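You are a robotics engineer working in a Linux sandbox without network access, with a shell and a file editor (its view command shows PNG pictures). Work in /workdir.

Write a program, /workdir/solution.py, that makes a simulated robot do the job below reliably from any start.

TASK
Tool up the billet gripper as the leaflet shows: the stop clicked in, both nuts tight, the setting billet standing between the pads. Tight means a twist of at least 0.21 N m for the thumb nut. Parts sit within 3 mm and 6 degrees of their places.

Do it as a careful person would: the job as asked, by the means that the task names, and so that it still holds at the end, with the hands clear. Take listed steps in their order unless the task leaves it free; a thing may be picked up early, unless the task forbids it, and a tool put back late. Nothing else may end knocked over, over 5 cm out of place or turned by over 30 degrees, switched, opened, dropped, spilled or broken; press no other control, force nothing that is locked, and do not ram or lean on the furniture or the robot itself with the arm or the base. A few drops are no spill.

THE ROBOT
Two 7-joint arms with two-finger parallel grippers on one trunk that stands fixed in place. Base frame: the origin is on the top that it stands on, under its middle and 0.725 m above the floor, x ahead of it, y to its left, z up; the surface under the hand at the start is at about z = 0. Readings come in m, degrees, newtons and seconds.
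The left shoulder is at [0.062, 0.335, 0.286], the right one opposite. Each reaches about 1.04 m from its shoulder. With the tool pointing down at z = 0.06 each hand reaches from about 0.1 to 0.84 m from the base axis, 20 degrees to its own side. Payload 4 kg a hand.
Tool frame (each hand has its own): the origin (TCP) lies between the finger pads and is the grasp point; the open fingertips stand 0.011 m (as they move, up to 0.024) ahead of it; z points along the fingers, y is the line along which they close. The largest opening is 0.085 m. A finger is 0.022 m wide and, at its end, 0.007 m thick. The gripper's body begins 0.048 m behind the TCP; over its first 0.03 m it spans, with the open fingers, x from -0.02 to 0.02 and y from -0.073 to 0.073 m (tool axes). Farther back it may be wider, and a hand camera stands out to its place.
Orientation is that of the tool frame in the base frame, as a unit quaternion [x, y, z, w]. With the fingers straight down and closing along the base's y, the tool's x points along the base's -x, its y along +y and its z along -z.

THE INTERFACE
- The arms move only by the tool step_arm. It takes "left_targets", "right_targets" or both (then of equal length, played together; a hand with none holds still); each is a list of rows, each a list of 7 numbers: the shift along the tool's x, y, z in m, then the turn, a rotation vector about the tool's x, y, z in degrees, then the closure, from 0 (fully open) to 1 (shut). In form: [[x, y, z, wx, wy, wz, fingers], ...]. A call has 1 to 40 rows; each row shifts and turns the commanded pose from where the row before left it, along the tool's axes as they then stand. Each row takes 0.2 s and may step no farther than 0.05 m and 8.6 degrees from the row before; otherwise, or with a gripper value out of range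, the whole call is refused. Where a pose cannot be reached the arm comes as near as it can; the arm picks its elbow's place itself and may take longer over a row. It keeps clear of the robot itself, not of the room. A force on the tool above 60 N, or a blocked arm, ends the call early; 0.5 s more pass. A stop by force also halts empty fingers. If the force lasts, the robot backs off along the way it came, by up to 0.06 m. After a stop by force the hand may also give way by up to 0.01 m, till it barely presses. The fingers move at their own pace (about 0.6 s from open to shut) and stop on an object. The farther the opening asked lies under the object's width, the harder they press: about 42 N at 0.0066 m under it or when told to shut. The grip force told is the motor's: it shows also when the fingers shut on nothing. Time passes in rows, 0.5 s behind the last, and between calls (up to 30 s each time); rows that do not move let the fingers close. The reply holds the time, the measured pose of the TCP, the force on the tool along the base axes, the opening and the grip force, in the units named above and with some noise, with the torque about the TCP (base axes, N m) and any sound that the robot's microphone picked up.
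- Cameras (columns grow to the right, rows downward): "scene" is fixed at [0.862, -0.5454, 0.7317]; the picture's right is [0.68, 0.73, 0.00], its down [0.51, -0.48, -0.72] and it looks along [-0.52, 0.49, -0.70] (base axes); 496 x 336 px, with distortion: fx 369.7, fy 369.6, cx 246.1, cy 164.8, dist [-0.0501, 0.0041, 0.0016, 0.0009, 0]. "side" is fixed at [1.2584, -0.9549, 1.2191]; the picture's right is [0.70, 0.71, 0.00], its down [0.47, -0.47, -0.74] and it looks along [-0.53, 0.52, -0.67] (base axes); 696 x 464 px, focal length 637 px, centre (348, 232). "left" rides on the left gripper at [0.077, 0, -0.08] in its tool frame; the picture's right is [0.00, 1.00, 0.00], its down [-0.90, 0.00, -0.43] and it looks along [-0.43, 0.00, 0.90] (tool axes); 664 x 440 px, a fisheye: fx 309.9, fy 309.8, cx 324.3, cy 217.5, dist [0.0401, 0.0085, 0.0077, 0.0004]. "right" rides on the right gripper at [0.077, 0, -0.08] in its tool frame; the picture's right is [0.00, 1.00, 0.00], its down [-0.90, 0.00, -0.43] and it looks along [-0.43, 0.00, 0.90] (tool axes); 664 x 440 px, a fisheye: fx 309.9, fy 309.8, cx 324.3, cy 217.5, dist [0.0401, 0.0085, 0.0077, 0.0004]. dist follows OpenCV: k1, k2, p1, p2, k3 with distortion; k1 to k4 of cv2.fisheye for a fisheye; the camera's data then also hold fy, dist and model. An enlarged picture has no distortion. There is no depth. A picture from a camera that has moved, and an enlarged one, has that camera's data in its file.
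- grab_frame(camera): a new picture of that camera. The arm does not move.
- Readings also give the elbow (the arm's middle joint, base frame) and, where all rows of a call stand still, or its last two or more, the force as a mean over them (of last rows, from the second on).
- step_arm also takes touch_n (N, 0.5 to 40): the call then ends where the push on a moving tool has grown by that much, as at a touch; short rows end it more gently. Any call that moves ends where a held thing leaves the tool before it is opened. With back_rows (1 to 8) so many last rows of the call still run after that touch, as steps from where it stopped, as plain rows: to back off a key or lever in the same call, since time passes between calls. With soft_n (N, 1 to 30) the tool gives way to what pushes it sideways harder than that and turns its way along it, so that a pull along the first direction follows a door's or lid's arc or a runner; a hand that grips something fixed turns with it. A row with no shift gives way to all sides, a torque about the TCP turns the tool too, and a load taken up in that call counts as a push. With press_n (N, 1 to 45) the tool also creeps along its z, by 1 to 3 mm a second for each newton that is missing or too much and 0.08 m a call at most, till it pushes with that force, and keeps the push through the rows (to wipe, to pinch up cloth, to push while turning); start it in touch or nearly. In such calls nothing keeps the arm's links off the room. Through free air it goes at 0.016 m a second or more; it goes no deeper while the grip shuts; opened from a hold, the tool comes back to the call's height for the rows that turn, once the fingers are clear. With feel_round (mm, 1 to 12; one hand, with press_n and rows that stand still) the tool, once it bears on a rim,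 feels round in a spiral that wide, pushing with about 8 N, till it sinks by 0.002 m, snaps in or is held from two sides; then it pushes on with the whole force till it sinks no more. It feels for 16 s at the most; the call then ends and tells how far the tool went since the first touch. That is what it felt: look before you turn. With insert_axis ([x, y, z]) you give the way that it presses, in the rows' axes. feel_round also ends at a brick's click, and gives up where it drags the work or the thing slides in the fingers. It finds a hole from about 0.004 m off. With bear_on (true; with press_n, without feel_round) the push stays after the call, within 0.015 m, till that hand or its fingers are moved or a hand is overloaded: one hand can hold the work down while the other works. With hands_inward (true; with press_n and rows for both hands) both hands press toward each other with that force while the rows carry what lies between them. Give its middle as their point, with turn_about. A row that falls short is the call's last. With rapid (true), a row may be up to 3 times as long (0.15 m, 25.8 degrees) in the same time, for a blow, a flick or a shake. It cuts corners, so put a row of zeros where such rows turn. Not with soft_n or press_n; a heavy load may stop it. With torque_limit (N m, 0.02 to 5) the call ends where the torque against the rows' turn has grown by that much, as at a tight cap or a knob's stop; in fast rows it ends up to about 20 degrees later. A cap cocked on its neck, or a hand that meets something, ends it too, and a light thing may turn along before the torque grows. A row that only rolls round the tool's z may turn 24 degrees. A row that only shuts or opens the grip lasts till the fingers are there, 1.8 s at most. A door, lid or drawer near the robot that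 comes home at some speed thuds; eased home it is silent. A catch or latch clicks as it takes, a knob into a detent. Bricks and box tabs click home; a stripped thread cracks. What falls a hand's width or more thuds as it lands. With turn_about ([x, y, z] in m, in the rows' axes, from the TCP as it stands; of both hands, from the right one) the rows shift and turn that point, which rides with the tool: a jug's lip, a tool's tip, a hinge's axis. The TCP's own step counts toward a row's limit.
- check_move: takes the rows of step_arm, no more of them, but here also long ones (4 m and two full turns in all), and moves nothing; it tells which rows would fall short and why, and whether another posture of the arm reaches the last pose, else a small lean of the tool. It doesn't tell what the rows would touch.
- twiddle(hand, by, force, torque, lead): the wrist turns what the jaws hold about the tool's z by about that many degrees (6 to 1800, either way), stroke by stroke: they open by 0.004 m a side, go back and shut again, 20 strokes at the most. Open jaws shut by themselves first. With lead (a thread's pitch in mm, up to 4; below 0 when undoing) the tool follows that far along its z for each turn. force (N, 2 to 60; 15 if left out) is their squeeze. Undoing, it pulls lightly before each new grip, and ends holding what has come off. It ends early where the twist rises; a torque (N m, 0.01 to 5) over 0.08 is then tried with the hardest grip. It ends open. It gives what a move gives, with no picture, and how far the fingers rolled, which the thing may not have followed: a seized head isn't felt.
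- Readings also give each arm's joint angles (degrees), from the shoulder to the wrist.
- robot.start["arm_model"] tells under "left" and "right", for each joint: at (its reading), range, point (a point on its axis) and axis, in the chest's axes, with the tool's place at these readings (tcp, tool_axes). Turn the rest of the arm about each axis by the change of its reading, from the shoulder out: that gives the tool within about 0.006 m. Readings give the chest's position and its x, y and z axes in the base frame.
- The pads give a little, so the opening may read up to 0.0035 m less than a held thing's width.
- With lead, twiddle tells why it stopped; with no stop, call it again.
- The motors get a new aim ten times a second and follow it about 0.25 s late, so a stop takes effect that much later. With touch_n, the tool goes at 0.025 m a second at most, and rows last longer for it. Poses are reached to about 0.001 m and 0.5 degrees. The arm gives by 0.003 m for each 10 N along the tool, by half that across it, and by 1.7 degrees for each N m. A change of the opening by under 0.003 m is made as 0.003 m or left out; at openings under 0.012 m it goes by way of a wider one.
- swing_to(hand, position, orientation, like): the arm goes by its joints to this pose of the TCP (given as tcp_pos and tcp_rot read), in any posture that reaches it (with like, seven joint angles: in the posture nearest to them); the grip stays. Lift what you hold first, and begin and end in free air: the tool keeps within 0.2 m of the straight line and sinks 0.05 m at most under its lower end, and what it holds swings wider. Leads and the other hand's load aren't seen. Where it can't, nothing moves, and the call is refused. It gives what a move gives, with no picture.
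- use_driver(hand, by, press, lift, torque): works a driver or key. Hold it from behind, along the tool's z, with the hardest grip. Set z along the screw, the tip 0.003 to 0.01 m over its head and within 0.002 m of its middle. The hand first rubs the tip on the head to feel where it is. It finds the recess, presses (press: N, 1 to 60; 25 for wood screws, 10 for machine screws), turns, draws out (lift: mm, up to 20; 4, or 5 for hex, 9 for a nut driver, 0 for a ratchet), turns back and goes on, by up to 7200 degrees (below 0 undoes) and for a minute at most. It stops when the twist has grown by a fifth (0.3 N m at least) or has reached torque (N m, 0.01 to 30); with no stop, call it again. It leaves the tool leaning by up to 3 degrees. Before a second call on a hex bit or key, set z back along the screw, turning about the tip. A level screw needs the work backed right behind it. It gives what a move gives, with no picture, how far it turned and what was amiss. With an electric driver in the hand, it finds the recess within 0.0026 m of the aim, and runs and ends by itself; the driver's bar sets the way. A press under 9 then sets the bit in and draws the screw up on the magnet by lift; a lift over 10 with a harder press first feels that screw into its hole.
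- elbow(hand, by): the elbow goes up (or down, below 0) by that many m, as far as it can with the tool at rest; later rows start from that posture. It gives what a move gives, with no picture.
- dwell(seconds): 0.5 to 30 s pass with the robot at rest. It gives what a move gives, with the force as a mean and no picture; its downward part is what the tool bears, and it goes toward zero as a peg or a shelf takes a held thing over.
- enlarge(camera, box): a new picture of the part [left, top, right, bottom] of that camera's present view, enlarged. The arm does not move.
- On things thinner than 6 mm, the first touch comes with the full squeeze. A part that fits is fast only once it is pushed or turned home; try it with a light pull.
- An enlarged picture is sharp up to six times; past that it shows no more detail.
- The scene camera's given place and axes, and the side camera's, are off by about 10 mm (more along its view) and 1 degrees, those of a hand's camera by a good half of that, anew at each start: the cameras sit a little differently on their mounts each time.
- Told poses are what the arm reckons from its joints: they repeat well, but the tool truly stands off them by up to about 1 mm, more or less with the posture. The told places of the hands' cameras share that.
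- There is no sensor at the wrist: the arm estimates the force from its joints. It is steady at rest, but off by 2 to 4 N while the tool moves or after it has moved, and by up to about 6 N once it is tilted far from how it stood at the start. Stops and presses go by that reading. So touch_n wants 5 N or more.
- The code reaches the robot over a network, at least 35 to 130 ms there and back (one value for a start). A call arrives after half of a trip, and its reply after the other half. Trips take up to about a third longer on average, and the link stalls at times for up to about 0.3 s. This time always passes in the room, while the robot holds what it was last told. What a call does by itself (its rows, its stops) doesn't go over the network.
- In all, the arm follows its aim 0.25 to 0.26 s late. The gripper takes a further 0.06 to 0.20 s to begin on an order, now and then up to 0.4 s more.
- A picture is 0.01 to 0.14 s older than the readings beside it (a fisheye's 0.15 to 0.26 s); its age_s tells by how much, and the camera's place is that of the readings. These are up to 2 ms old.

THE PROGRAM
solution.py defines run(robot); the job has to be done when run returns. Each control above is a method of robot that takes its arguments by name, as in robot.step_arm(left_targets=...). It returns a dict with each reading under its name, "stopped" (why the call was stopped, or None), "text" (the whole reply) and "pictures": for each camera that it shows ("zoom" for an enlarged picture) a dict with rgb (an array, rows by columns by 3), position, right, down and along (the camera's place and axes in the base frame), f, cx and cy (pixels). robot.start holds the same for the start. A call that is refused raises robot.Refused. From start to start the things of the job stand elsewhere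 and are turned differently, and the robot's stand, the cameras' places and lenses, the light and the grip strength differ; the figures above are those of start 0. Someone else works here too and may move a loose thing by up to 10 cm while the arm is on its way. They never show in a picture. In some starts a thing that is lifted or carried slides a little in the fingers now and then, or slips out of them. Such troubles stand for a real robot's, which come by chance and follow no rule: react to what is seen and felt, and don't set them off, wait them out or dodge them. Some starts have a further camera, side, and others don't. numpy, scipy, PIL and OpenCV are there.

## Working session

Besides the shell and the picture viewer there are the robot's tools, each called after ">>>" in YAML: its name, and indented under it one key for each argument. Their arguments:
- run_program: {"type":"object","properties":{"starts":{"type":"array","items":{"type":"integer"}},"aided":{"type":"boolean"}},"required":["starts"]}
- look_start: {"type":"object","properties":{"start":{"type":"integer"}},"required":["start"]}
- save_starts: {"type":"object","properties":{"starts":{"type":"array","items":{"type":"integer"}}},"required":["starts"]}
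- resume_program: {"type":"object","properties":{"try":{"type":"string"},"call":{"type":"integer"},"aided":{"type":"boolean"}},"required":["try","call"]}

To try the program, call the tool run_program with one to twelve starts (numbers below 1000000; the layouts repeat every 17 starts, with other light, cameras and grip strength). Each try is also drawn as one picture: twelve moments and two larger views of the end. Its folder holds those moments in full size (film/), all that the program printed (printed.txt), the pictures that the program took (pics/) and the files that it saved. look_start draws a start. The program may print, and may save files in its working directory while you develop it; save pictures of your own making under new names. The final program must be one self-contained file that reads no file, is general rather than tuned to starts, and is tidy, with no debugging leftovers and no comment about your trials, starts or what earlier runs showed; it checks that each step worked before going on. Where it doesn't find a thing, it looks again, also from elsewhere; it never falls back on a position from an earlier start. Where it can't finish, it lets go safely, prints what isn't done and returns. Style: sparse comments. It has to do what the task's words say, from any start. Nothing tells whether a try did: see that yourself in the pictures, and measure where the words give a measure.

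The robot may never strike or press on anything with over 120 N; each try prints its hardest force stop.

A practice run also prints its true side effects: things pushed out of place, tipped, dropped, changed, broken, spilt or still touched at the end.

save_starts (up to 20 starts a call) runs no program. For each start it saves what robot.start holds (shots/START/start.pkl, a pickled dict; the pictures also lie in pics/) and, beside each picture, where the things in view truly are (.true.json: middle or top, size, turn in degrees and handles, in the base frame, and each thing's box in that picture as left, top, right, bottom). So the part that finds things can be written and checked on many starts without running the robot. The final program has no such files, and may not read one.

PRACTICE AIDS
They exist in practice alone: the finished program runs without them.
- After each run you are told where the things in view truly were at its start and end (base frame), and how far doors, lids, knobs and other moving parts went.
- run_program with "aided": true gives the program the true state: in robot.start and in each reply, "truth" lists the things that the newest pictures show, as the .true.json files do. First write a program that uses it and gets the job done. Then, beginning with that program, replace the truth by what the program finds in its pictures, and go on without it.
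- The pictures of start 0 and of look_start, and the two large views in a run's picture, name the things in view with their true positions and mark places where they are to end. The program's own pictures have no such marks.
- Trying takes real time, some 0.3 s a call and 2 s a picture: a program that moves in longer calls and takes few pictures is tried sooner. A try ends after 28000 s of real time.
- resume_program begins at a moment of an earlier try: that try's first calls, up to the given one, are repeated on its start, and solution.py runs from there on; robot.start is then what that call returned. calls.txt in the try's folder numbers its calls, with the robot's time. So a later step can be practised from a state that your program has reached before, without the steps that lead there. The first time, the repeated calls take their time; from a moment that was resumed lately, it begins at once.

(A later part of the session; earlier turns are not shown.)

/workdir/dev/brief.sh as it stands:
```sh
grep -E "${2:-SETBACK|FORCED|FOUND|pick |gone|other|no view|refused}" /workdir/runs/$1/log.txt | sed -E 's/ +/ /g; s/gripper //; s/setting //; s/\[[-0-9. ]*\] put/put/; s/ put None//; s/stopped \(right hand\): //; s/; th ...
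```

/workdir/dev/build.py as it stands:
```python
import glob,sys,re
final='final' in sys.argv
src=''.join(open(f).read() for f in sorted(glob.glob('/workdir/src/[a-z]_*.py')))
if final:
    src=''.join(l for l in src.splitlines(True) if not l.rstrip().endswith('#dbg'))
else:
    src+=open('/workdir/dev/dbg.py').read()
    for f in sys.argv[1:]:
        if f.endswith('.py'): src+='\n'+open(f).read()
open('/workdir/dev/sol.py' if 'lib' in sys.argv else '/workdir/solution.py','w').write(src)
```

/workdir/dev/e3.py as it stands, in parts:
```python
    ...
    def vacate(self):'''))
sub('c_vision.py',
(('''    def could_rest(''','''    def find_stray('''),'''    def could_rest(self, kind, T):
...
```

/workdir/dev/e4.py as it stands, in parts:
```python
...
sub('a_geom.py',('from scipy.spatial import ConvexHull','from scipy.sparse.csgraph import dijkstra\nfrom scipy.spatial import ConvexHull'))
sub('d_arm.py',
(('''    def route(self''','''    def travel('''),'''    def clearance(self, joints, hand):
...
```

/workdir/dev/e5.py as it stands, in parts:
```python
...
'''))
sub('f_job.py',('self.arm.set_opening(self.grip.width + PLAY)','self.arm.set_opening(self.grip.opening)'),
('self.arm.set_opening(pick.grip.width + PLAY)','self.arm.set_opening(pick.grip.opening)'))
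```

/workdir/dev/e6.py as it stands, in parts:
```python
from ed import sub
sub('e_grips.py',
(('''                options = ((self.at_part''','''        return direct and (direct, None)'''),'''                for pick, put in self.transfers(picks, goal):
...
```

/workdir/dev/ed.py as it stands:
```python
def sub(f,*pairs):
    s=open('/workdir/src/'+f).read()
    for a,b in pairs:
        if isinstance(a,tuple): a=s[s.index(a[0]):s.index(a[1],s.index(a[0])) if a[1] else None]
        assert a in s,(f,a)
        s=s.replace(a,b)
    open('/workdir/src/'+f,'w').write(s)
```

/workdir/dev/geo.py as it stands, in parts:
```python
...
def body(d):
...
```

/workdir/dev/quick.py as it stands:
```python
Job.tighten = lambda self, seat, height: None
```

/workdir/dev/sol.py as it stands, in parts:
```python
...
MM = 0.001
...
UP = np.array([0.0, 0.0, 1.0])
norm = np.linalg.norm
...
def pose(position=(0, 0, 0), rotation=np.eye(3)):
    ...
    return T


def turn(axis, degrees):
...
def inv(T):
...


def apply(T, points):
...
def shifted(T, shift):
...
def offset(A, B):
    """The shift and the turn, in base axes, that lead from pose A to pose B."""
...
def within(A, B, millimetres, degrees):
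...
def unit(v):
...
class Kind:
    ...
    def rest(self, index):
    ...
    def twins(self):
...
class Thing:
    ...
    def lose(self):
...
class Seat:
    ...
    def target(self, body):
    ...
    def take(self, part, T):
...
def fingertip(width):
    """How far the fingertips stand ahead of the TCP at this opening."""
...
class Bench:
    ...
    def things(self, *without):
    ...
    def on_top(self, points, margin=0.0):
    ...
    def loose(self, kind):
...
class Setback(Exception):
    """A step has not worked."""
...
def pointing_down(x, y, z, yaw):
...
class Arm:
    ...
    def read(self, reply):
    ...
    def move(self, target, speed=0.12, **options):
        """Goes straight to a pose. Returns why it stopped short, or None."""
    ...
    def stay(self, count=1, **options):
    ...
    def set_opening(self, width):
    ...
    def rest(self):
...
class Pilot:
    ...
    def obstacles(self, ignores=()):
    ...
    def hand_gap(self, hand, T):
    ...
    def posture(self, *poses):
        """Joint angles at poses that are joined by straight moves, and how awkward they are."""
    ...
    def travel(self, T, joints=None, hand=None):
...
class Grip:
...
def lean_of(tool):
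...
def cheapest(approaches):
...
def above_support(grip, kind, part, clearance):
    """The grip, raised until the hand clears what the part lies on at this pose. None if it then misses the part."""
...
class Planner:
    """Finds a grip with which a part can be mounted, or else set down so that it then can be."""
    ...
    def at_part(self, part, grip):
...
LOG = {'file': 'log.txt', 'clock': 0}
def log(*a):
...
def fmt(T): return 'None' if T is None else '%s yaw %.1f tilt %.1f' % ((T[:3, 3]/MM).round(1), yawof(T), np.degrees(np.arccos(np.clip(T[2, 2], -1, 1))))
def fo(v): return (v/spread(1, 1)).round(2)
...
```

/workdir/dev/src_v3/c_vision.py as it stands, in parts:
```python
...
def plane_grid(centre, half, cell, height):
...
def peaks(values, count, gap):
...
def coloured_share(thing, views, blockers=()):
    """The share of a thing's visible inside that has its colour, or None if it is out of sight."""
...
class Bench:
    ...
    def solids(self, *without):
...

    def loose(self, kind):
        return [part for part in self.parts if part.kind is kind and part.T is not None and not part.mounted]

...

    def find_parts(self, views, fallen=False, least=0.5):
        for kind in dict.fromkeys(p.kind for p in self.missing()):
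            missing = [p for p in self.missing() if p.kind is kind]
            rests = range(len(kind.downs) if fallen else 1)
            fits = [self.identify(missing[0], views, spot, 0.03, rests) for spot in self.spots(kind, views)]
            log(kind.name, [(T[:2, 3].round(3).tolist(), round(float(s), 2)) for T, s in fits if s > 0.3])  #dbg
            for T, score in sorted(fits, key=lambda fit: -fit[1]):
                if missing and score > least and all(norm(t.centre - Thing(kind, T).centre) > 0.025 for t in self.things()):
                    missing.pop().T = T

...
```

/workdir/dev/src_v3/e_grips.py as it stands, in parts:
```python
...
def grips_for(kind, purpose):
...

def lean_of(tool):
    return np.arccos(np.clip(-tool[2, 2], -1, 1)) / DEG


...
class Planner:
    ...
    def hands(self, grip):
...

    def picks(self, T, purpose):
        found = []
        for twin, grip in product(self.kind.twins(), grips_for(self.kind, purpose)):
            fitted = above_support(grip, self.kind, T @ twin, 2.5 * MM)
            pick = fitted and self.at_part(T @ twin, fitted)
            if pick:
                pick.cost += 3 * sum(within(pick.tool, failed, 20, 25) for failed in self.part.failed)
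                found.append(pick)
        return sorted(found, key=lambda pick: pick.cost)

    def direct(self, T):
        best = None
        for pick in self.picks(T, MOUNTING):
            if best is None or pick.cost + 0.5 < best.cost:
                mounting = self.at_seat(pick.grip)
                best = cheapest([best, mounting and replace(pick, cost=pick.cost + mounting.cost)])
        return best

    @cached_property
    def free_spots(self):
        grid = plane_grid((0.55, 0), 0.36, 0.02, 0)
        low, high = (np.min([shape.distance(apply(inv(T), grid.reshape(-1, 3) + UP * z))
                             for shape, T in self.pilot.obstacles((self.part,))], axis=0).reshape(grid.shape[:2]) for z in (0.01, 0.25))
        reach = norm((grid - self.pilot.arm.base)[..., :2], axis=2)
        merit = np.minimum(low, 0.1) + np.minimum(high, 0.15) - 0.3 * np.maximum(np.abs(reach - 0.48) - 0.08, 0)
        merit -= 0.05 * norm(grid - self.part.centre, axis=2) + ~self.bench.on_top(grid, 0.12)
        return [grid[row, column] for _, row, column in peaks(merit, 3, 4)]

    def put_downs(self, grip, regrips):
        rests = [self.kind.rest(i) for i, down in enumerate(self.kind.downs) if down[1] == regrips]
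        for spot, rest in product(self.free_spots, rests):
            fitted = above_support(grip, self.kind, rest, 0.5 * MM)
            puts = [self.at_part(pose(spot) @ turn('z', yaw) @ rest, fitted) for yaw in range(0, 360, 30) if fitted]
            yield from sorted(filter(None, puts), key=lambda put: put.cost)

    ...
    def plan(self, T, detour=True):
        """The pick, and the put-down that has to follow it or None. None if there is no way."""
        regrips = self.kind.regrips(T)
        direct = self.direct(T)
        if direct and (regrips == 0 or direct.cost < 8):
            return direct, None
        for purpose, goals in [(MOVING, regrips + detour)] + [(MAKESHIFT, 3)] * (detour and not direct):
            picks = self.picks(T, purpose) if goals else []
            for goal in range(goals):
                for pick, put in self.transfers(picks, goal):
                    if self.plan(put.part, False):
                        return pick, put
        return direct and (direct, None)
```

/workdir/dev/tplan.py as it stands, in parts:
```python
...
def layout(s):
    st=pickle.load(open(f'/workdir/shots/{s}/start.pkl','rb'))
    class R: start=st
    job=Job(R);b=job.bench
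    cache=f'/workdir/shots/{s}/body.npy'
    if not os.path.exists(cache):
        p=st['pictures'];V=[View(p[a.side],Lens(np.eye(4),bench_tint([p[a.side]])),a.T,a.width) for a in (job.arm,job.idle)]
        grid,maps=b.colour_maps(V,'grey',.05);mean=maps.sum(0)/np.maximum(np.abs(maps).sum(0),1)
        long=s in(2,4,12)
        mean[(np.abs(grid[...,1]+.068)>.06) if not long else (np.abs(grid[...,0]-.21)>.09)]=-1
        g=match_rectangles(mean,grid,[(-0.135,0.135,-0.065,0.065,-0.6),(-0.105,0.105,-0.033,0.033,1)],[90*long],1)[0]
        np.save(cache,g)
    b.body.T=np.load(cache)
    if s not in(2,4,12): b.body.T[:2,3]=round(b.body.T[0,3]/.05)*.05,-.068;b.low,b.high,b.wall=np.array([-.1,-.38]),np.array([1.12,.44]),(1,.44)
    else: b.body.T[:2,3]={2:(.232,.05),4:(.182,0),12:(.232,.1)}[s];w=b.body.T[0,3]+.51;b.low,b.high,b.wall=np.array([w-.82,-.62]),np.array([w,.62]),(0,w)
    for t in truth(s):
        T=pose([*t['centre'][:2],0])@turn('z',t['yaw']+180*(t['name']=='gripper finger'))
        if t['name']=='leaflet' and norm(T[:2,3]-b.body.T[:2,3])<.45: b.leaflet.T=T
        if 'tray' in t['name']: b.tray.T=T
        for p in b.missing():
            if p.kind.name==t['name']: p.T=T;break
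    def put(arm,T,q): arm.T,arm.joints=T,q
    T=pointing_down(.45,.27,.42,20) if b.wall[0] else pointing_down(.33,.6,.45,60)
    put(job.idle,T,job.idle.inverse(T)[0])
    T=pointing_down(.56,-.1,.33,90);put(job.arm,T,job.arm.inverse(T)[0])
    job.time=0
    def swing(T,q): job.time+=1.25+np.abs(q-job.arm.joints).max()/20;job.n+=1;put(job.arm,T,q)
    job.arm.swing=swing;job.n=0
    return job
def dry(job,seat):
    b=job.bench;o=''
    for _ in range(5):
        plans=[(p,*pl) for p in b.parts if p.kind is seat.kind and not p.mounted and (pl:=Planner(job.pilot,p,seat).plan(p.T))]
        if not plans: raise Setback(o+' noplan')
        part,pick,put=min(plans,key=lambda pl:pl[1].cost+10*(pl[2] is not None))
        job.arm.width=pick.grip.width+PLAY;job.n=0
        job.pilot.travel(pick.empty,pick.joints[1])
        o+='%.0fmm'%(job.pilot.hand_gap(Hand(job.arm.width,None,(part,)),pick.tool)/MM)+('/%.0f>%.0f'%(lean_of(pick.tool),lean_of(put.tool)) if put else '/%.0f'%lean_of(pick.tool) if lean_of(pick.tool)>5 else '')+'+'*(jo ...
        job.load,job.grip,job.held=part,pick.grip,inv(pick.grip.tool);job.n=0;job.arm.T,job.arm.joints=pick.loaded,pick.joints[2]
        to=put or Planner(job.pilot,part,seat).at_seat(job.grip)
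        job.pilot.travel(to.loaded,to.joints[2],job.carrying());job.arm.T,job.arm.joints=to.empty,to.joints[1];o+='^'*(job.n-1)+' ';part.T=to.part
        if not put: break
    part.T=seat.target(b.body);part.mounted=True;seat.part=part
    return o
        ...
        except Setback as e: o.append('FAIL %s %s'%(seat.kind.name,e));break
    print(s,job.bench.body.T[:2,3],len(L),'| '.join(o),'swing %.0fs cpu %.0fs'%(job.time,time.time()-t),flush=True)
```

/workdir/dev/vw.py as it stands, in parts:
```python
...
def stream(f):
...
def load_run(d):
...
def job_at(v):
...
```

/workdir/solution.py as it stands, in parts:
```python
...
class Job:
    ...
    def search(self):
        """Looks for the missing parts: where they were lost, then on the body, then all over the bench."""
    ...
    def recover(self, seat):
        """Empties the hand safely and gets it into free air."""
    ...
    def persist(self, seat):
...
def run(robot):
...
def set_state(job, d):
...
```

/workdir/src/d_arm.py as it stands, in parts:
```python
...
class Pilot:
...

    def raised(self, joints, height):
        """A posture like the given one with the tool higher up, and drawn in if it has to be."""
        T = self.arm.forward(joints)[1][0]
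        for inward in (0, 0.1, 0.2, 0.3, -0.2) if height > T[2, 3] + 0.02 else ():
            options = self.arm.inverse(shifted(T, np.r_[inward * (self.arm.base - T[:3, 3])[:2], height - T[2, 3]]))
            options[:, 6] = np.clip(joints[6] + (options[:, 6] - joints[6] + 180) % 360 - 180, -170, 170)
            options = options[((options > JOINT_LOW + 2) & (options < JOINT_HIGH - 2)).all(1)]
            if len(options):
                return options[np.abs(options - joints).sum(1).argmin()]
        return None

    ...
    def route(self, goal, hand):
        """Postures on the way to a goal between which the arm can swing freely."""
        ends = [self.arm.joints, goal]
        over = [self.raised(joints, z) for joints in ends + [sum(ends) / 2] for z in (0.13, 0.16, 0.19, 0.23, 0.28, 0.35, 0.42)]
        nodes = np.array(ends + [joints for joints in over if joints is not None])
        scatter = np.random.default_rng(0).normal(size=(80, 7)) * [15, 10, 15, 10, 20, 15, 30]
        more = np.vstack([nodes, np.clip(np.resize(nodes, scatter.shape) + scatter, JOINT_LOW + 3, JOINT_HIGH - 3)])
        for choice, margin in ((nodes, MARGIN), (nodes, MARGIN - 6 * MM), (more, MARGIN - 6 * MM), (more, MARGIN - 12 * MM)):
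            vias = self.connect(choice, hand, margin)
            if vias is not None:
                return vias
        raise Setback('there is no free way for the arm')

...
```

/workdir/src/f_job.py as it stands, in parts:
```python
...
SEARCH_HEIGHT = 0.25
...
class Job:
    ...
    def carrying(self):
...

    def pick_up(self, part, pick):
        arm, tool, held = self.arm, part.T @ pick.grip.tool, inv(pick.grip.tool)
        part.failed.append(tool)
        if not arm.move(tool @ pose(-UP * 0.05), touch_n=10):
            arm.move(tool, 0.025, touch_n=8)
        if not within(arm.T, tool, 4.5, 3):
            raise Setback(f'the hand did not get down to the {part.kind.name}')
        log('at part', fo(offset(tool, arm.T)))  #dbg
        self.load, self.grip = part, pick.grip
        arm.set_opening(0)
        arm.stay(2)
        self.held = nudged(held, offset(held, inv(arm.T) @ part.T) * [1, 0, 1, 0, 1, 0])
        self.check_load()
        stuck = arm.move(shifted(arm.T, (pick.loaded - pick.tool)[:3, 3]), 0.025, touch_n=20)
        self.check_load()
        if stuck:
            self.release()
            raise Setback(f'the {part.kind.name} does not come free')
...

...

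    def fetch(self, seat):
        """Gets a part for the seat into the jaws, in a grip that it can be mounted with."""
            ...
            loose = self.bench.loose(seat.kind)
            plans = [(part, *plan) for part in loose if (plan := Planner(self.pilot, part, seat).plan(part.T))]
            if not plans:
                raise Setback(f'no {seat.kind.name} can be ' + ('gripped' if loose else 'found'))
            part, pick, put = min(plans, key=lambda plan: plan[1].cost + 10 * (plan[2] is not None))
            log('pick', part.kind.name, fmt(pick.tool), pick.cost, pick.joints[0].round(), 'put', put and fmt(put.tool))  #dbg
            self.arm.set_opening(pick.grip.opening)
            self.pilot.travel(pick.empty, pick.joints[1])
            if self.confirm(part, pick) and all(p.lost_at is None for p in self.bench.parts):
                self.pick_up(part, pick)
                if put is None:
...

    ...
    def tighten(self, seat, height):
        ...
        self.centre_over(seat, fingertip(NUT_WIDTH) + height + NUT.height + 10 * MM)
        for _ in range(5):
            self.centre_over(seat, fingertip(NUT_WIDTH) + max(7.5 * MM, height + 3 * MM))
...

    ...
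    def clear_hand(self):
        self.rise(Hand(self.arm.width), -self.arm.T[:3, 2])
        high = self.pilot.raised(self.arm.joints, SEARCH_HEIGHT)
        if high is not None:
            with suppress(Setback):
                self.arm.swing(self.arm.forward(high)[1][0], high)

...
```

```bash
cd /workdir/dev && cat > troll.py <<'E'
"""Planner check with parts that rolled or slid till they met something."""
from tplan import *
LOG['file']=''
def setup(seed):
    rng=np.random.default_rng(seed);job=layout(int(rng.integers(17)));b=job.bench
    k=[0,4,0,3,2,6,7][seed%7]
    for seat in job.seats[:k]: seat.take(b.loose(seat.kind)[0],seat.target(b.body))
    seat=job.seats[k];p=b.loose(seat.kind)[0];a=p.T[:3,3];rnd=not p.kind.period
    i=1 if rnd else int(rng.integers(len(p.kind.downs)))
    gap=lambda T:min(p.kind.bulk.gap(T,*s) for s in job.pilot.obstacles((p,)))
    while True:
        x=a+(seat.target(b.body)[:3,3]-a)*rng.uniform()+rng.normal(size=3)*.03
        T=pose(x*[1,1,0])@turn('z',rng.uniform(0,360))@p.kind.rest(i)
        if gap(T)<0: continue
        d=np.cross(UP,T[:3,2]) if rnd else unit(rng.normal(size=3)*[1,1,0])
        for _ in range(int(rng.uniform(0,.55 if rnd else .1)/.002)):
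            if gap(shifted(T,d*.002))<0: break
            T=shifted(T,d*.002)
        if b.on_top(T[:3,3]) and (gap(T)<.003 or norm((T[:3,3]-job.arm.base)[:2])>.75): break
    p.T=T
    return job,seat,p,'%d %s r%d %s gap %.0f'%(seed,p.kind.name[-4:],i,T[:2,3],gap(T)/MM)
def trial(seed):
    job,seat,p,s=setup(seed);t=time.time()
    try:o=dry(job,seat)
    except Setback as e:o='FAIL %s'%e
    return '%s: %s cpu %.0f'%(s,o,time.time()-t)
if __name__=='__main__':
    from multiprocessing import Pool
    S=range(int(sys.argv[1]),int(sys.argv[2])) if sys.argv[1]!='s' else map(int,sys.argv[2:])
    for o in Pool(2).imap(trial,S): print(o,flush=True)
E
OMP_NUM_THREADS=1 OPENBLAS_NUM_THREADS=1 timeout 560 python3 troll.py 0 70 > troll.txt 2>&1; wc -l troll.txt; grep FAIL troll.txt
```

```text
70 troll.txt
0 stop r1 [ 0.32 -0.03] gap 0: FAIL  noplan cpu 1
2 stop r1 [ 0.06 -0.03] gap 0: FAIL  noplan cpu 1
5  pad r3 [0.51 0.04] gap 0: FAIL  noplan cpu 1
8  nut r1 [ 0.1  -0.06] gap 0: FAIL  noplan cpu 1
9 stop r1 [0.28 0.04] gap 0: FAIL  noplan cpu 1
30 stop r1 [ 0.29 -0.1 ] gap 0: FAIL  noplan cpu 1
35 stop r1 [ 0.26 -0.11] gap 1: FAIL  noplan cpu 1
44 stop r1 [ 0.37 -0.06] gap 0: FAIL  noplan cpu 1
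57  nut r1 [ 0.45 -0.17] gap 0: FAIL  noplan cpu 1
58 stop r1 [0.11 0.31] gap 1: FAIL  noplan cpu 1
64  nut r1 [ 0.54 -0.22] gap 1: FAIL  noplan cpu 1
```

```bash
cd /workdir/dev && cat > t5.py <<'E'
from troll import *
def snatches(kind,T):
    centre=apply(T,kind.centre)
    for yaw,lean,shift in product(range(0,360,10),(0,20,-20,40,-40,58,-58),(0,8,-8)):
        tool=pointing_down(*centre,yaw)@turn('y',lean)
        across=apply(inv(tool)@T,kind.shape.corners)[:,1];w=np.ptp(across)
        if w<.078:
            tool=tool@pose((shift*MM,across.min()+w/2,5*MM-fingertip(w)))
            yield Grip(inv(T)@tool,kind.centre,w,0)
def t(seed):
    job,seat,p,s=setup(abs(seed))
    if seed==-8: p.T=pose((1.002,-.273,0))@turn('z',60.2)@p.kind.rest(1);job.bench.wall=(1,.44)
    pl=Planner(job.pilot,p,seat);t=time.time()
    A=[a for g in snatches(p.kind,p.T) if (f:=above_support(g,p.kind,p.T,2.5*MM)) and (a:=pl.at_part(p.T,f))]
    near=[(t.kind.name,round(p.kind.bulk.gap(p.T,t.kind.bulk,t.T)/MM)) for t in job.bench.things(p) if p.kind.bulk.gap(p.T,t.kind.bulk,t.T)<.02]
    a=cheapest(A)
    return s,len(A),a and (round(a.grip.width/MM),round(lean_of(a.tool))),near,(apply(inv(job.bench.body.T),p.centre)[:2]/MM).round()
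from multiprocessing import Pool
for o in Pool(2).imap(t,[0,2,5,8,9,30,35,44,57,58,64]): print(*o)
E
OMP_NUM_THREADS=1 OPENBLAS_NUM_THREADS=1 python3 t5.py
```

```text
0 stop r1 [ 0.32 -0.03] gap 0 0 None [('gripper body', 3), ('gripper finger', 0)] [-81.  49.]
2 stop r1 [ 0.06 -0.03] gap 0 22 (35, 20) [('robot stand', 0)] [-336.   55.]
5  pad r3 [0.51 0.04] gap 0 51 (66, 20) [('gripper body', 0)] [12. 85.]
8  nut r1 [ 0.1  -0.06] gap 0 5 (27, 20) [('setting billet', 0)] [-153.  132.]
9 stop r1 [0.28 0.04] gap 0 46 (35, 0) [('gripper finger', 0)] [-212.  103.]
30 stop r1 [ 0.29 -0.1 ] gap 0 0 None [('gripper body', 0), ('jaw pad', 4)] [-104.  -44.]
35 stop r1 [ 0.26 -0.11] gap 1 0 None [('gripper body', 5), ('jaw pad', 1)] [-128.  -41.]
44 stop r1 [ 0.37 -0.06] gap 0 31 (35, 0) [('gripper body', 0)] [-124.   -2.]
57  nut r1 [ 0.45 -0.17] gap 0 1 (29, 0) [('jaw pad', 0)] [ 49. -94.]
58 stop r1 [0.11 0.31] gap 1 0 None [('robot stand', 1)] [-374.  383.]
64  nut r1 [ 0.54 -0.22] gap 1 43 (28, 20) [('jaw pad', 1)] [  31. -152.]
```

```bash
cd /workdir/dev && python3 - <<'E'
from ed import sub
sub('e_grips.py',
("def lean_of(tool):",'''def crooked_grips(kind, T):
    """Grips across a part at any angle, which are good enough for dragging it."""
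    for yaw, lean, shift in product(range(0, 360, 10), (0, 20, -20, 40, -40, 52, -52, 60, -60), (0, 8, -8)):
        tool = pointing_down(*apply(T, kind.centre), yaw) @ turn('y', lean)
        across = apply(inv(tool) @ T, kind.shape.corners)[:, 1]
        width = np.ptp(across)
        if width < 0.078:
            tool = tool @ pose((shift * MM, across.min() + width / 2, 5 * MM - fingertip(width)))
            yield Grip(inv(T) @ tool, kind.centre, width, 0.3 * abs(shift))


def lean_of(tool):'''),
(("    def picks(self, T, purpose):","    def direct("),
'''    def ranked(self, poses, grips):
        found = []
        for T, grip in product(poses, grips):
            fitted = above_support(grip, self.kind, T, 2.5 * MM)
            pick = fitted and self.at_part(T, fitted)
            if pick:
                pick.cost += 3 * sum(within(pick.tool, failed, 20, 25) for failed in self.part.failed)
                found.append(pick)
        return sorted(found, key=lambda pick: pick.cost)

    def picks(self, T, purpose):
        return self.ranked([T @ twin for twin in self.kind.twins()], grips_for(self.kind, purpose))

'''),
(("    @cached_property\n    def free_spots","    def put_downs"),
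'''    def openness(self, places):
        """How free and how handy for the arm places on the bench are."""
        low, high = (np.min([shape.distance(apply(inv(T), places + UP * z))
                             for shape, T in self.pilot.obstacles((self.part,))], axis=0) for z in (0.01, 0.25))
        stretch = np.maximum(np.abs(norm((places - self.pilot.arm.base)[:, :2], axis=1) - 0.48) - 0.08, 0)
        return np.minimum(low, 0.1) + np.minimum(high, 0.15) - 0.3 * stretch

    @cached_property
    def free_spots(self):
        grid = plane_grid((0.55, 0), 0.36, 0.02, 0)
        merit = self.openness(grid.reshape(-1, 3)).reshape(grid.shape[:2])
        merit -= 0.05 * norm(grid - self.part.centre, axis=2) + ~self.bench.on_top(grid, 0.12)
        return [grid[row, column] for _, row, column in peaks(merit, 3, 4)]

'''),
("        return direct and (direct, None)\n",'''        return direct and (direct, None)

    def drags(self):
        """Picks with shifts along the bench that bring the part into the open, each with its merit."""
        place = self.part.centre * [1, 1, 0]
        for pick in self.ranked([self.part.T], crooked_grips(self.kind, self.part.T))[:6]:
            empty, loaded = self.hands(pick.grip)
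            least = min(0, self.pilot.hand_gap(loaded, pick.tool)) - MM
            for yaw in range(0, 360, 30):
                for shift in np.outer(np.arange(0.01, 0.13, 0.01), turn('z', yaw)[:3, 0]):
                    tool = shifted(pick.tool, shift)
                    if (self.pilot.hand_gap(empty, tool) < 0 or self.pilot.hand_gap(loaded, tool) < least
                            or self.pilot.posture(pick.tool, tool)[0] is None):
                        break
                    before, after = self.openness(np.array([place, place + shift]))
                    if after > before + 0.01 and self.bench.on_top(place + shift, 0.04):
                        yield after - 0.004 * pick.cost, pick, shift
'''))
sub('f_job.py',
(("    def pick_up(self, part, pick):","        arm.set_opening(0)\n        arm.stay(2)"),
'''    def approach(self, pick):
        self.arm.set_opening(pick.grip.opening)
        self.pilot.travel(pick.empty, pick.joints[1])

    def close_on(self, part, tool):
        arm = self.arm
        part.failed.append(tool)
        if not arm.move(tool @ pose(-UP * 0.05), touch_n=10):
            arm.move(tool, 0.025, touch_n=8)
        if not within(arm.T, tool, 4.5, 3):
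            raise Setback(f'the hand did not get down to the {part.kind.name}')
        log('at part', fo(offset(tool, arm.T)))  #dbg
'''),
("        arm.stay(2)\n","""        arm.stay(2)

    def pick_up(self, part, pick):
        arm, held = self.arm, inv(pick.grip.tool)
        self.close_on(part, part.T @ pick.grip.tool)
        self.load, self.grip = part, pick.grip
"""),
("    def fetch(self, seat):",'''    def drag_clear(self, wanted):
        """Drags a part that cannot be picked up into the open, or else a loose part next to it."""
        def distance(part):
            return norm(part.centre - wanted.centre)

        for part in sorted(self.bench.loose(), key=distance):
            drags = list(Planner(self.pilot, part, None).drags()) if distance(part) < 0.09 else []
            if drags:
                _, pick, shift = max(drags, key=lambda drag: drag[0])
                log('DRAG', part.kind.name, fmt(pick.tool), pick.grip.width, shift / MM)  #dbg
                self.approach(pick)
                self.close_on(part, pick.tool)
                self.arm.move(shifted(self.arm.T, shift + UP * 2 * MM), 0.025, touch_n=12)
                part.T = shifted(part.T, (self.arm.T - pick.tool)[:3, 3])
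                self.arm.set_opening(pick.grip.opening)
                self.clear_hand()
                part.lose()
                return
        raise Setback(f'the {wanted.kind.name} cannot be gripped')

    def fetch(self, seat):'''),
("""            plans = [(part, *plan) for part in loose if (plan := Planner(self.pilot, part, seat).plan(part.T))]
            if not plans:
                raise Setback(f'no {seat.kind.name} can be ' + ('gripped' if loose else 'found'))
""","""            if not loose:
                raise Setback(f'no {seat.kind.name} can be found')
            plans = [(part, *plan) for part in loose if (plan := Planner(self.pilot, part, seat).plan(part.T))]
            if not plans:
                self.drag_clear(loose[0])
                continue
"""),
("""            self.arm.set_opening(pick.grip.opening)
            self.pilot.travel(pick.empty, pick.joints[1])
            if self.confirm""","""            self.approach(pick)
            if self.confirm"""))
sub('c_vision.py',
(("    def loose(self, kind):","    def find_parts"),
'''    def loose(self, kind=None):
        return [part for part in self.parts if kind in (None, part.kind) and part.T is not None and not part.mounted]

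    def forget_moved(self, views):
        for part in self.loose():
            share = coloured_share(part, [v for v in views if norm(v.eye - part.centre) < 0.35], self.solids(part))
            if share is not None and share < 0.2:
                log('gone', part.kind.name, fmt(part.T), share)  #dbg
                part.lose()

'''))
s=open('tplan.py').read()
s=s.replace("""        if not plans: raise Setback(o+' noplan')
""","""        if not plans:
            w=b.loose(seat.kind)[0]
            for p in sorted(b.loose(),key=lambda p:norm(p.centre-w.centre)):
                D=list(Planner(job.pilot,p,None).drags()) if norm(p.centre-w.centre)<.09 else []
                if D: _,pick,sh=max(D,key=lambda d:d[0]);job.pilot.travel(pick.empty,pick.joints[1]);p.T=shifted(p.T,sh);o+='drag%s%s '%(''if p is w else '-other',(sh[:2]/MM).round());break
            else: raise Setback(o+' noplan')
            continue
""").replace("for _ in range(5):","for _ in range(7):")
s=s.replace("job.n+=1;","job.n+=1;job.top=max(job.top,T[2,3]);").replace("job.time=0\n","job.time=job.top=0;job.tops=[]\n").replace("        job.pilot.travel(to.loaded,to.joints[2],job.carrying());","        job.top=0;job.pilot.travel(to.loaded,to.joints[2],job.carrying());job.tops.append(round(job.top*100));").replace("'| '.join(o),","'| '.join(o) if 'FAIL' in o[-1] else job.tops,")
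open('tplan.py','w').write(s)
E
python3 build.py lib; export OMP_NUM_THREADS=1 OPENBLAS_NUM_THREADS=1; python3 troll.py s 0 2 5 8 9 30 35 44 57 58 64; (python3 tplan.py 0 1 2 3 4 5 6 7 8 > a.txt & python3 tplan.py 9 10 11 12 13 14 15 16 > b.txt; wait); cat a.txt b.txt | sed -E 's/\[[-0-9. ]*\] 4//'
```

```text
0 stop r1 [ 0.32 -0.03] gap 0: drag-other[-95.  55.] 2mm/15>0+^^ 16mm/30>60^ 24mm/15+^^  cpu 40
2 stop r1 [ 0.06 -0.03] gap 0: drag[104.  60.] 28mm/0>0+^ 16mm/30>60^ 24mm/15+^^  cpu 39
5  pad r3 [0.51 0.04] gap 0: drag[-61.  35.] 22mm/18>30^^^ 25mm/45>45++ 79mm/15+^  cpu 31
8  nut r1 [ 0.1  -0.06] gap 0: drag[  0. 120.] 12mm/33>60+^^ 39mm++  cpu 12
9 stop r1 [0.28 0.04] gap 0: drag[-95. -55.] 12mm/45>45+^ 33mm/15^  cpu 27
30 stop r1 [ 0.29 -0.1 ] gap 0: drag-other[-50.  87.] drag[ 40. -69.] 14mm/47>45^^ 39mm^  cpu 32
35 stop r1 [ 0.26 -0.11] gap 1: drag-other[-50.  87.] 2mm/15>15^ 8mm/30>60+^^ 35mm+^  cpu 27
44 stop r1 [ 0.37 -0.06] gap 0: drag[-60.   0.] 12mm/33>60+^ 47mm+  cpu 21
57  nut r1 [ 0.45 -0.17] gap 0: drag[100.   0.] 25mm/15>0+ 9mm/47>45^ 52mm/15^  cpu 25
58 stop r1 [0.11 0.31] gap 1: FAIL  noplan cpu 2
64  nut r1 [ 0.54 -0.22] gap 1: drag[ -60. -104.] 83mm/33>60^^ 36mm/15+^^  cpu 19
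0  [19, 28, 9, 23, 19, 19, 21, 23, 25] swing 164s cpu 24s
1  [16, 17, 17, 16, 15, 21, 23, 23, 28] swing 150s cpu 27s
2  [13, 17, 17, 16, 15, 21, 23, 28] swing 138s cpu 17s
3  [19, 17, 28, 17, 16, 16, 21, 21, 25] swing 127s cpu 20s
4  [13, 17, 23, 23, 15, 23, 23, 25] swing 145s cpu 14s
5  [19, 17, 19, 23, 15, 15, 21, 28, 25] swing 159s cpu 20s
6  [19, 17, 23, 15, 15, 21, 23, 35] swing 139s cpu 15s
7  [13, 28, 17, 15, 16, 21, 28, 25] swing 144s cpu 19s
8  [16, 42, 19, 15, 16, 21, 21, 25] swing 129s cpu 21s
9  [16, 42, 17, 15, 15, 21, 23, 25] swing 147s cpu 26s
10  [16, 17, 17, 15, 15, 28, 21, 25] swing 104s cpu 24s
11  [19, 17, 17, 15, 16, 23, 21, 35] swing 132s cpu 21s
12  [13, 23, 17, 42, 15, 21, 10, 21, 25] swing 137s cpu 24s
13  [16, 17, 23, 28, 15, 21, 21, 28] swing 122s cpu 20s
14  [19, 23, 17, 19, 15, 21, 23, 28] swing 125s cpu 18s
15  [19, 19, 19, 17, 19, 23, 21, 23, 25] swing 132s cpu 29s
16  [19, 17, 42, 15, 15, 28, 10, 23, 25] swing 137s cpu 24s
```

```bash
cd /workdir/dev && python3 - <<'E'
from ed import sub
sub('d_arm.py',
('''    def raised(self, joints, height):
        """A posture like the given one with the tool higher up, and drawn in if it has to be."""
''','''    def at_height(self, joints, height):
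        """A posture like the given one with the tool at another height, and drawn in if it has to be."""
'''),
("(0, 0.1, 0.2, 0.3, -0.2) if height > T[2, 3] + 0.02 else ():","(0, 0.1, 0.2, 0.3, -0.2):"),
(("        ends = [self.arm.joints, goal]","        scatter ="),
"""        over = [self.at_height(joints, z) for joints in np.linspace(self.arm.joints, goal, 7 if hand.load else 3)
                for z in (0.13, 0.16, 0.19, 0.23, 0.28, 0.35, 0.42)]
        nodes = np.array([self.arm.joints, goal] + [joints for joints in over if joints is not None])
"""))
sub('f_job.py',
("""        high = self.pilot.raised(self.arm.joints, SEARCH_HEIGHT)
        if high is not None:
""","""        high = self.pilot.at_height(self.arm.joints, SEARCH_HEIGHT)
        if high is not None and self.arm.T[2, 3] < SEARCH_HEIGHT - 0.02:
"""))
E
python3 build.py lib; export OMP_NUM_THREADS=1 OPENBLAS_NUM_THREADS=1; (python3 tplan.py 0 1 2 3 4 5 6 7 8 > a.txt & python3 tplan.py 9 10 11 12 13 14 15 16 > b.txt; wait); cat a.txt b.txt | sed -E 's/\[[-0-9. ]*\] 4//'
```

```text
0  [16, 23, 9, 19, 23, 19, 21, 23, 25] swing 162s cpu 24s
1  [16, 17, 17, 16, 15, 21, 23, 21, 28] swing 151s cpu 26s
2  [13, 17, 17, 16, 15, 21, 23, 28] swing 137s cpu 22s
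3  [19, 17, 23, 17, 16, 16, 21, 21, 25] swing 125s cpu 24s
4  [13, 17, 19, 23, 15, 23, 23, 25] swing 142s cpu 16s
5  [16, 17, 16, 19, 15, 15, 21, 28, 25] swing 156s cpu 25s
6  [19, 17, 19, 15, 15, 21, 23, 25] swing 140s cpu 17s
7  [13, 23, 17, 15, 15, 21, 23, 25] swing 140s cpu 18s
8  [16, 42, 19, 15, 16, 21, 21, 25] swing 128s cpu 23s
9  [16, 23, 17, 15, 15, 21, 23, 25] swing 144s cpu 26s
10  [16, 17, 17, 15, 15, 23, 21, 25] swing 103s cpu 26s
11  [19, 17, 17, 15, 15, 21, 21, 35] swing 129s cpu 27s
12  [13, 23, 17, 28, 15, 21, 10, 21, 25] swing 136s cpu 27s
13  [13, 17, 19, 28, 15, 21, 21, 25] swing 121s cpu 26s
14  [16, 23, 17, 16, 15, 21, 23, 28] swing 124s cpu 21s
15  [16, 17, 19, 17, 19, 19, 21, 23, 25] swing 132s cpu 26s
16  [19, 17, 42, 15, 15, 28, 10, 23, 25] swing 137s cpu 27s
```

```bash
cd /workdir/dev && cp ../src/d_arm.py d_arm.bak && python3 - <<'E'
from ed import sub
sub('d_arm.py',
(("        over = [self.at_height","        nodes = np.array([self.arm"),
"""        line = np.linspace(self.arm.joints, goal, 7 if hand.load else 3)
        if hand.load:    # the wrist may also roll early or late
            line = np.vstack([line] + [np.c_[line[1:-1, :6], np.full(5, roll)] for roll in line[[0, -1], 6]])
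        over = [self.at_height(joints, z) for joints in line for z in (0.13, 0.16, 0.19, 0.23, 0.28, 0.35, 0.42)]
"""))
E
python3 build.py lib; export OMP_NUM_THREADS=1 OPENBLAS_NUM_THREADS=1; (python3 tplan.py 0 1 2 3 4 5 6 7 8 > a.txt & python3 tplan.py 9 10 11 12 13 14 15 16 > b.txt; wait); cat a.txt b.txt | sed -E 's/\[[-0-9. ]*\] 4//; s/,//g; s/swing//'
```

```text
0  [16 19 9 19 23 19 21 23 25]  162s cpu 33s
1  [16 17 17 16 15 21 23 21 28]  152s cpu 38s
2  [13 17 17 16 15 21 23 25]  139s cpu 36s
3  [19 17 23 17 16 16 21 21 25]  125s cpu 35s
4  [13 17 19 19 15 23 23 25]  143s cpu 20s
5  [16 17 16 19 15 15 21 28 25]  156s cpu 27s
6  [19 17 19 15 15 21 23 25]  140s cpu 22s
7  [13 23 17 15 15 21 23 25]  140s cpu 28s
8  [16 42 19 15 16 21 21 25]  129s cpu 48s
9  [16 23 17 15 15 21 23 25]  145s cpu 40s
10  [16 17 17 15 15 23 21 25]  103s cpu 50s
11  [19 17 17 15 15 21 21 35]  129s cpu 45s
12  [13 19 17 28 15 21 10 21 25]  137s cpu 33s
13  [13 17 17 28 15 21 21 25]  121s cpu 35s
14  [16 23 17 16 15 21 23 28]  124s cpu 30s
15  [16 17 23 17 19 19 21 23 25]  133s cpu 37s
16  [19 17 42 15 15 28 10 23 25]  137s cpu 57s
```

```bash
cd /workdir/dev && mv d_arm.bak ../src/d_arm.py && python3 build.py lib
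cat > resume.py <<'E'
from vw import *
import subprocess
S=stream(f'/workdir/runs/{sys.argv[1]}/states.pkl')
call,st=next(s for s in S if s[0]>=int(sys.argv[2]))
open('/workdir/dev/state.py','w').write("LOG['state']=%r\nLOG['calls']=%d\n"%(pickle.dumps(st),call))
print([s[0] for s in S],'-> call',call,st['seats'])
subprocess.run(['python3','/workdir/dev/build.py','/workdir/dev/state.py']+sys.argv[3:])
E
cat > one.py <<'E'
Job.work = lambda self: self.persist(next(s for s in self.seats if not s.done))
E
cat > t6.py <<'E'
from vw import *
LOG['file']=''
for r in ('020_start76','020_start83'):
    D=load_run(r);job,_=job_at(D[max(D)]);set_state(job,stream(f'/workdir/runs/{r}/states.pkl')[-1][1])
    p=max(job.bench.loose(),key=lambda p:p.T[0,3]);d=list(Planner(job.pilot,p,None).drags())
    print(r,fmt(p.T),len(d),job.bench.high)
    if d: m=max(d,key=lambda x:x[0]);print(fmt(m[1].tool),m[1].grip.width,m[2]/MM,m[1].joints[0])
E
python3 t6.py; python3 resume.py 020_start76 290 quick.py one.py
```

```text
020_start76 [1006.  -265.6   14.7] yaw 60.2 tilt 90.0 120 [1.12 0.44]
[ 987.3 -268.2   26.5] yaw -20.0 tilt 128.0 0.02106780745633335 [-120.    0.    0.] [ 11.67  84.33  -0.    26.22  50.5   32.43 -66.48]
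020_start83 [1038.5 -276.8   11.9] yaw 3.7 tilt 92.7 116 [1.12 0.43]
[1021.1 -264.5   24.2] yaw 10.0 tilt 128.0 0.0309072276399533 [-120.    0.    0.] [  3.98  87.18  14.95  19.84 -37.97  23.82  27.64]
[36, 58, 68, 88, 125, 167, 206, 224, 286, 289, 291, 293, 295, 297, 299, 301] -> call 291 [(5, True), (0, True), (1, True), (6, True), (None, False), (None, False), (None, False), (None, False)]
```

>>> resume_program:
  try: "020_start76"
  call: 291
  aided: true

```text
start 76: the program crashed; ended at 803 s after 0 calls; force stops 0; side effects: none; picture: runs/021_start76/film.png
truly, at the start (base frame, m): gripper finger middle [0.182, -0.026, 0.026], turned -9.0 degrees; jaw pad middle [0.444, -0.118, 0.027], turned 95.0 degrees; gripper finger middle [0.543, 0.054, 0.026], turned 122.0 degrees; jaw pad middle [0.558, -0.228, 0.027], turned -34.0 degrees; setting billet middle [0.725, -0.032, 0.04], turned 21.0 degrees; thumb nut middle [0.379, -0.137, 0.009], turned 97.0 degrees; thumb nut middle [0.719, -0.244, 0.009], turned -20.0 degrees; end stop middle [0.301, -0.142, 0.015], turned 100.0 degrees; leaflet middle [0.509, 0.242, 0.133], turned 8.0 degrees
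truly, at the end (base frame, m): gripper finger middle [0.512, -0.047, 0.101], turned -4.0 degrees; jaw pad middle [0.444, -0.118, 0.027], turned 95.0 degrees; gripper finger middle [0.437, -0.068, 0.091], turned -180.0 degrees; jaw pad middle [0.558, -0.228, 0.027], turned -34.0 degrees; setting billet middle [0.725, -0.032, 0.04], turned 21.0 degrees; thumb nut middle [0.415, -0.068, 0.085], turned -129.0 degrees; thumb nut middle [0.325, 0.098, 0.009], turned 57.0 degrees; end stop middle [0.5, -0.068, 0.058], turned 100.0 degrees; leaflet middle [0.51, 0.245, 0.133], turned 7.0 degrees
Traceback (most recent call last):
  File "solution.py", line 1688, in run
    job = Job(robot)
  File "solution.py", line 1249, in __init__
    self.lens = Lens(np.eye(4), bench_tint([robot.start['pictures']['right']]))
                                            ~~~~~~~~~~~~~~~~~~~~~~~^^^^^^^^^
KeyError: 'right'
```

```bash
cd /workdir/dev && cat > wedge.py <<'E'
def _wedge():
    fetch, openness, seen = Job.fetch, Planner.openness, []
    def fetch2(job, seat):
        if seat not in seen:
            seen.append(seat); part = job.bench.loose(seat.kind)[0]
            for _ in range(3 if part.T[0, 3] > .6 else 1):
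                Planner.openness = (lambda s, p: p[:, 0] - abs(p[:, 1] + .24)) if part.T[0, 3] > .6 else (lambda s, p: -openness(s, p))
                try: log('FORCED drag'); job.drag_clear(part)
                except Setback as e: log('FORCED failed', e); job.recover(seat); break
                finally: Planner.openness = openness
                job.search()
                if part.T is None: break
        fetch(job, seat)
    Job.fetch = fetch2
_wedge()
E
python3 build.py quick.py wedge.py
```

```text
(no output)
```

>>> run_program:
  starts: [75,77,72]
  aided: true

```text
start 75: the program ran to its end; ended at 1194 s after 525 calls; force stops 0; side effects: none; picture: runs/022_start75/film.png
truly, at the start (base frame, m): gripper finger middle [0.31, 0.079, 0.026], turned 22.0 degrees; jaw pad middle [0.319, -0.026, 0.027], turned -160.0 degrees; gripper finger middle [0.462, -0.189, 0.026], turned -69.0 degrees; jaw pad middle [0.578, 0.021, 0.027], turned -24.0 degrees; setting billet middle [0.794, -0.179, 0.04], turned -32.0 degrees; thumb nut middle [0.312, -0.116, 0.009], turned 125.0 degrees; thumb nut middle [0.717, -0.198, 0.009], turned -6.0 degrees; end stop middle [0.173, -0.121, 0.015], turned 151.0 degrees; leaflet middle [0.555, 0.242, 0.133], turned 1.0 degrees
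truly, at the end (base frame, m): gripper finger middle [0.438, -0.068, 0.091], turned -179.0 degrees; jaw pad middle [0.525, -0.068, 0.104], turned 0.0 degrees; gripper finger middle [0.563, -0.068, 0.091], turned 0.0 degrees; jaw pad middle [0.476, -0.068, 0.104], turned -180.0 degrees; setting billet middle [0.5, -0.068, 0.113], turned 0.0 degrees; thumb nut middle [0.415, -0.068, 0.093], turned 97.0 degrees; thumb nut middle [0.585, -0.068, 0.093], turned 14.0 degrees; end stop middle [0.5, -0.068, 0.058], turned 80.0 degrees; leaflet middle [0.555, 0.242, 0.133], turned 1.0 degrees
The gripper is tooled up

start 77: the program ran to its end; ended at 1340 s after 623 calls; force stops 0; side effects: none; picture: runs/022_start77/film.png
truly, at the start (base frame, m): gripper finger middle [0.492, -0.254, 0.026], turned 91.0 degrees; jaw pad middle [0.324, -0.057, 0.027], turned 171.0 degrees; gripper finger middle [0.614, 0.013, 0.026], turned 48.0 degrees; jaw pad middle [0.598, -0.161, 0.027], turned 17.0 degrees; setting billet middle [0.795, -0.092, 0.04], turned -22.0 degrees; thumb nut middle [0.261, -0.149, 0.009], turned 114.0 degrees; thumb nut middle [0.712, -0.038, 0.009], turned 111.0 degrees; end stop middle [0.251, 0.041, 0.015], turned 112.0 degrees; leaflet middle [0.43, 0.257, 0.133], turned -16.0 degrees
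truly, at the end (base frame, m): gripper finger middle [0.563, -0.068, 0.091], turned 0.0 degrees; jaw pad middle [0.476, -0.067, 0.104], turned -180.0 degrees; gripper finger middle [0.438, -0.067, 0.091], turned -179.0 degrees; jaw pad middle [0.526, -0.068, 0.104], turned 0.0 degrees; setting billet middle [0.502, -0.067, 0.113], turned 0.0 degrees; thumb nut middle [0.415, -0.068, 0.093], turned -96.0 degrees; thumb nut middle [0.585, -0.068, 0.093], turned -135.0 degrees; end stop middle [0.5, -0.068, 0.058], turned 88.0 degrees; leaflet middle [0.43, 0.257, 0.133], turned -16.0 degrees
The gripper is tooled up

start 72: the program ran to its end; ended at 263 s after 145 calls; force stops 0; side effects: none; picture: runs/022_start72/film.png
truly, at the start (base frame, m): gripper finger middle [0.214, 0.168, 0.026], turned 76.0 degrees; jaw pad middle [0.093, 0.074, 0.027], turned 161.0 degrees; gripper finger middle [0.282, -0.149, 0.026], turned 107.0 degrees; jaw pad middle [0.09, -0.131, 0.027], turned -104.0 degrees; setting billet middle [0.266, -0.328, 0.04], turned -115.0 degrees; thumb nut middle [0.004, 0.198, 0.009], turned -112.0 degrees; thumb nut middle [0.21, -0.197, 0.009], turned -30.0 degrees; end stop middle [0.241, 0.273, 0.015], turned 10.0 degrees; leaflet middle [0.476, -0.054, 0.133], turned -97.0 degrees; red scrap tray middle [0.218, -0.55, 0.015], turned -90.0 degrees; leaflet middle [0.509, -0.8, 0.133], turned -90.0 degrees
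truly, at the end (base frame, m): gripper finger middle [0.214, 0.168, 0.026], turned 76.0 degrees; jaw pad middle [0.093, 0.074, 0.027], turned 161.0 degrees; gripper finger middle [0.282, -0.149, 0.026], turned 107.0 degrees; jaw pad middle [0.09, -0.131, 0.027], turned -104.0 degrees; setting billet middle [0.266, -0.328, 0.04], turned -115.0 degrees; thumb nut middle [0.004, 0.198, 0.009], turned -112.0 degrees; thumb nut middle [0.21, -0.197, 0.009], turned -30.0 degrees; end stop middle [0.137, 0.333, 0.015], turned 11.0 degrees
Stopped: the hand did not get down to the end stop. Not done: end stop, gripper finger, gripper finger, thumb nut, thumb nut, jaw pad, jaw pad, setting billet
```

```bash
cd /workdir && python3 dev/build.py; grep -l leant runs/022*/moves.txt; for r in 75 77; do echo == $r; sh dev/brief.sh 022_start$r "SETBACK|FORCED|DRAG" | awk '/FORCED drag/{s=1;next} s&&/DRAG/{s=0;next} {s=0;print}' | cut -c1-130; done; echo == 72; sh dev/brief.sh 022_start72 "pick |DRAG" | cut -c1-100 | head -4; tail -9 runs/022_start72/moves.txt | head -6 | sed -E 's/ +/ /g; s/Mz [-0-9.]* //' | cut -c1-260
```

```text
== 75
[530 c239 v45] FORCED failed the thumb nut cannot be gripped
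[1101 c471 v82] FORCED failed the billet cannot be gripped
[1131 c486 v84] SETBACK the billet does not come free
== 77
[562 c240 v43] DRAG billet [794.2 -98.4 56.5] yaw 60.0 tilt 160.0 0.037 [ -60. -103.92 0. ]
[1035 c480 v86] SETBACK the jaw pad is not in the jaws
[1106 c521 v94] FORCED failed the jaw pad cannot be gripped
[1262 c595 v106] FORCED failed the billet cannot be gripped
== 72
[75 c35 v10] DRAG end stop [246.6 274. 33.1] yaw 10.0 tilt 160.0 0.024 [-103.92 60. 0. ]
[148 c55 v13] pick end stop [141.2 332.7 38.5] yaw -10.6 tilt 165.0 2.994
[172 c68 v15] pick end stop [141.3 332.3 38.5] yaw -10.6 tilt 165.0 5.977
[185 c79 v17] pick end stop [141.2 332.4 38.5] yaw -10.6 tilt 165.0 8.988
135 251.1 step_arm r [160.8 328.8 249.6] yaw -10.6 tilt 165.0 F [0.8, -0.5, -1.2] w 0.0355 0.0 [ 74. 58. -1. 25. -14. 98. -87.] []
136 253.0 swing_to r [160.6 328.9 111.2] yaw -10.8 tilt 165.0 F [-0.1, -0.3, -0.6] w 0.0355 0.1 [ 74. 60. -2. 45. -14. 76. -82.] []
137 254.0 dwell seconds=0.5 r [160.4 328.8 111. ] yaw -10.6 tilt 165.0 F [0.0, 0.0, -0.5] w 0.0355 0.0 [ 74. 60. -2. 45. -14. 76. -82.] []
139 255.1 dwell seconds=0.5 r [160.4 328.8 111. ] yaw -10.6 tilt 165.0 F [0.0, -0.1, -0.5] w 0.0355 0.0 [ 74. 60. -2. 45. -14. 76. -82.] []
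141 256.7 step_arm touch_n=10 r [153.8 330.6 87.4] yaw -10.6 tilt 165.0 F [1.0, 0.0, -1.3] w 0.0355 0.1 [ 74. 62. -2. 47. -14. 73. -82.] []
142 258.3 step_arm touch_n=8 r [149.7 330.6 71.1] yaw -10.7 tilt 165.0 F [-0.1, 0.2, 0.1] w 0.0355 0.0 [ 75. 62. -2. 48. -14. 71. -81.] ["right hand out of reach, approached as far as the arm can: row 5 (row 5: the arm would meet the robot's body; short by 0.0
```

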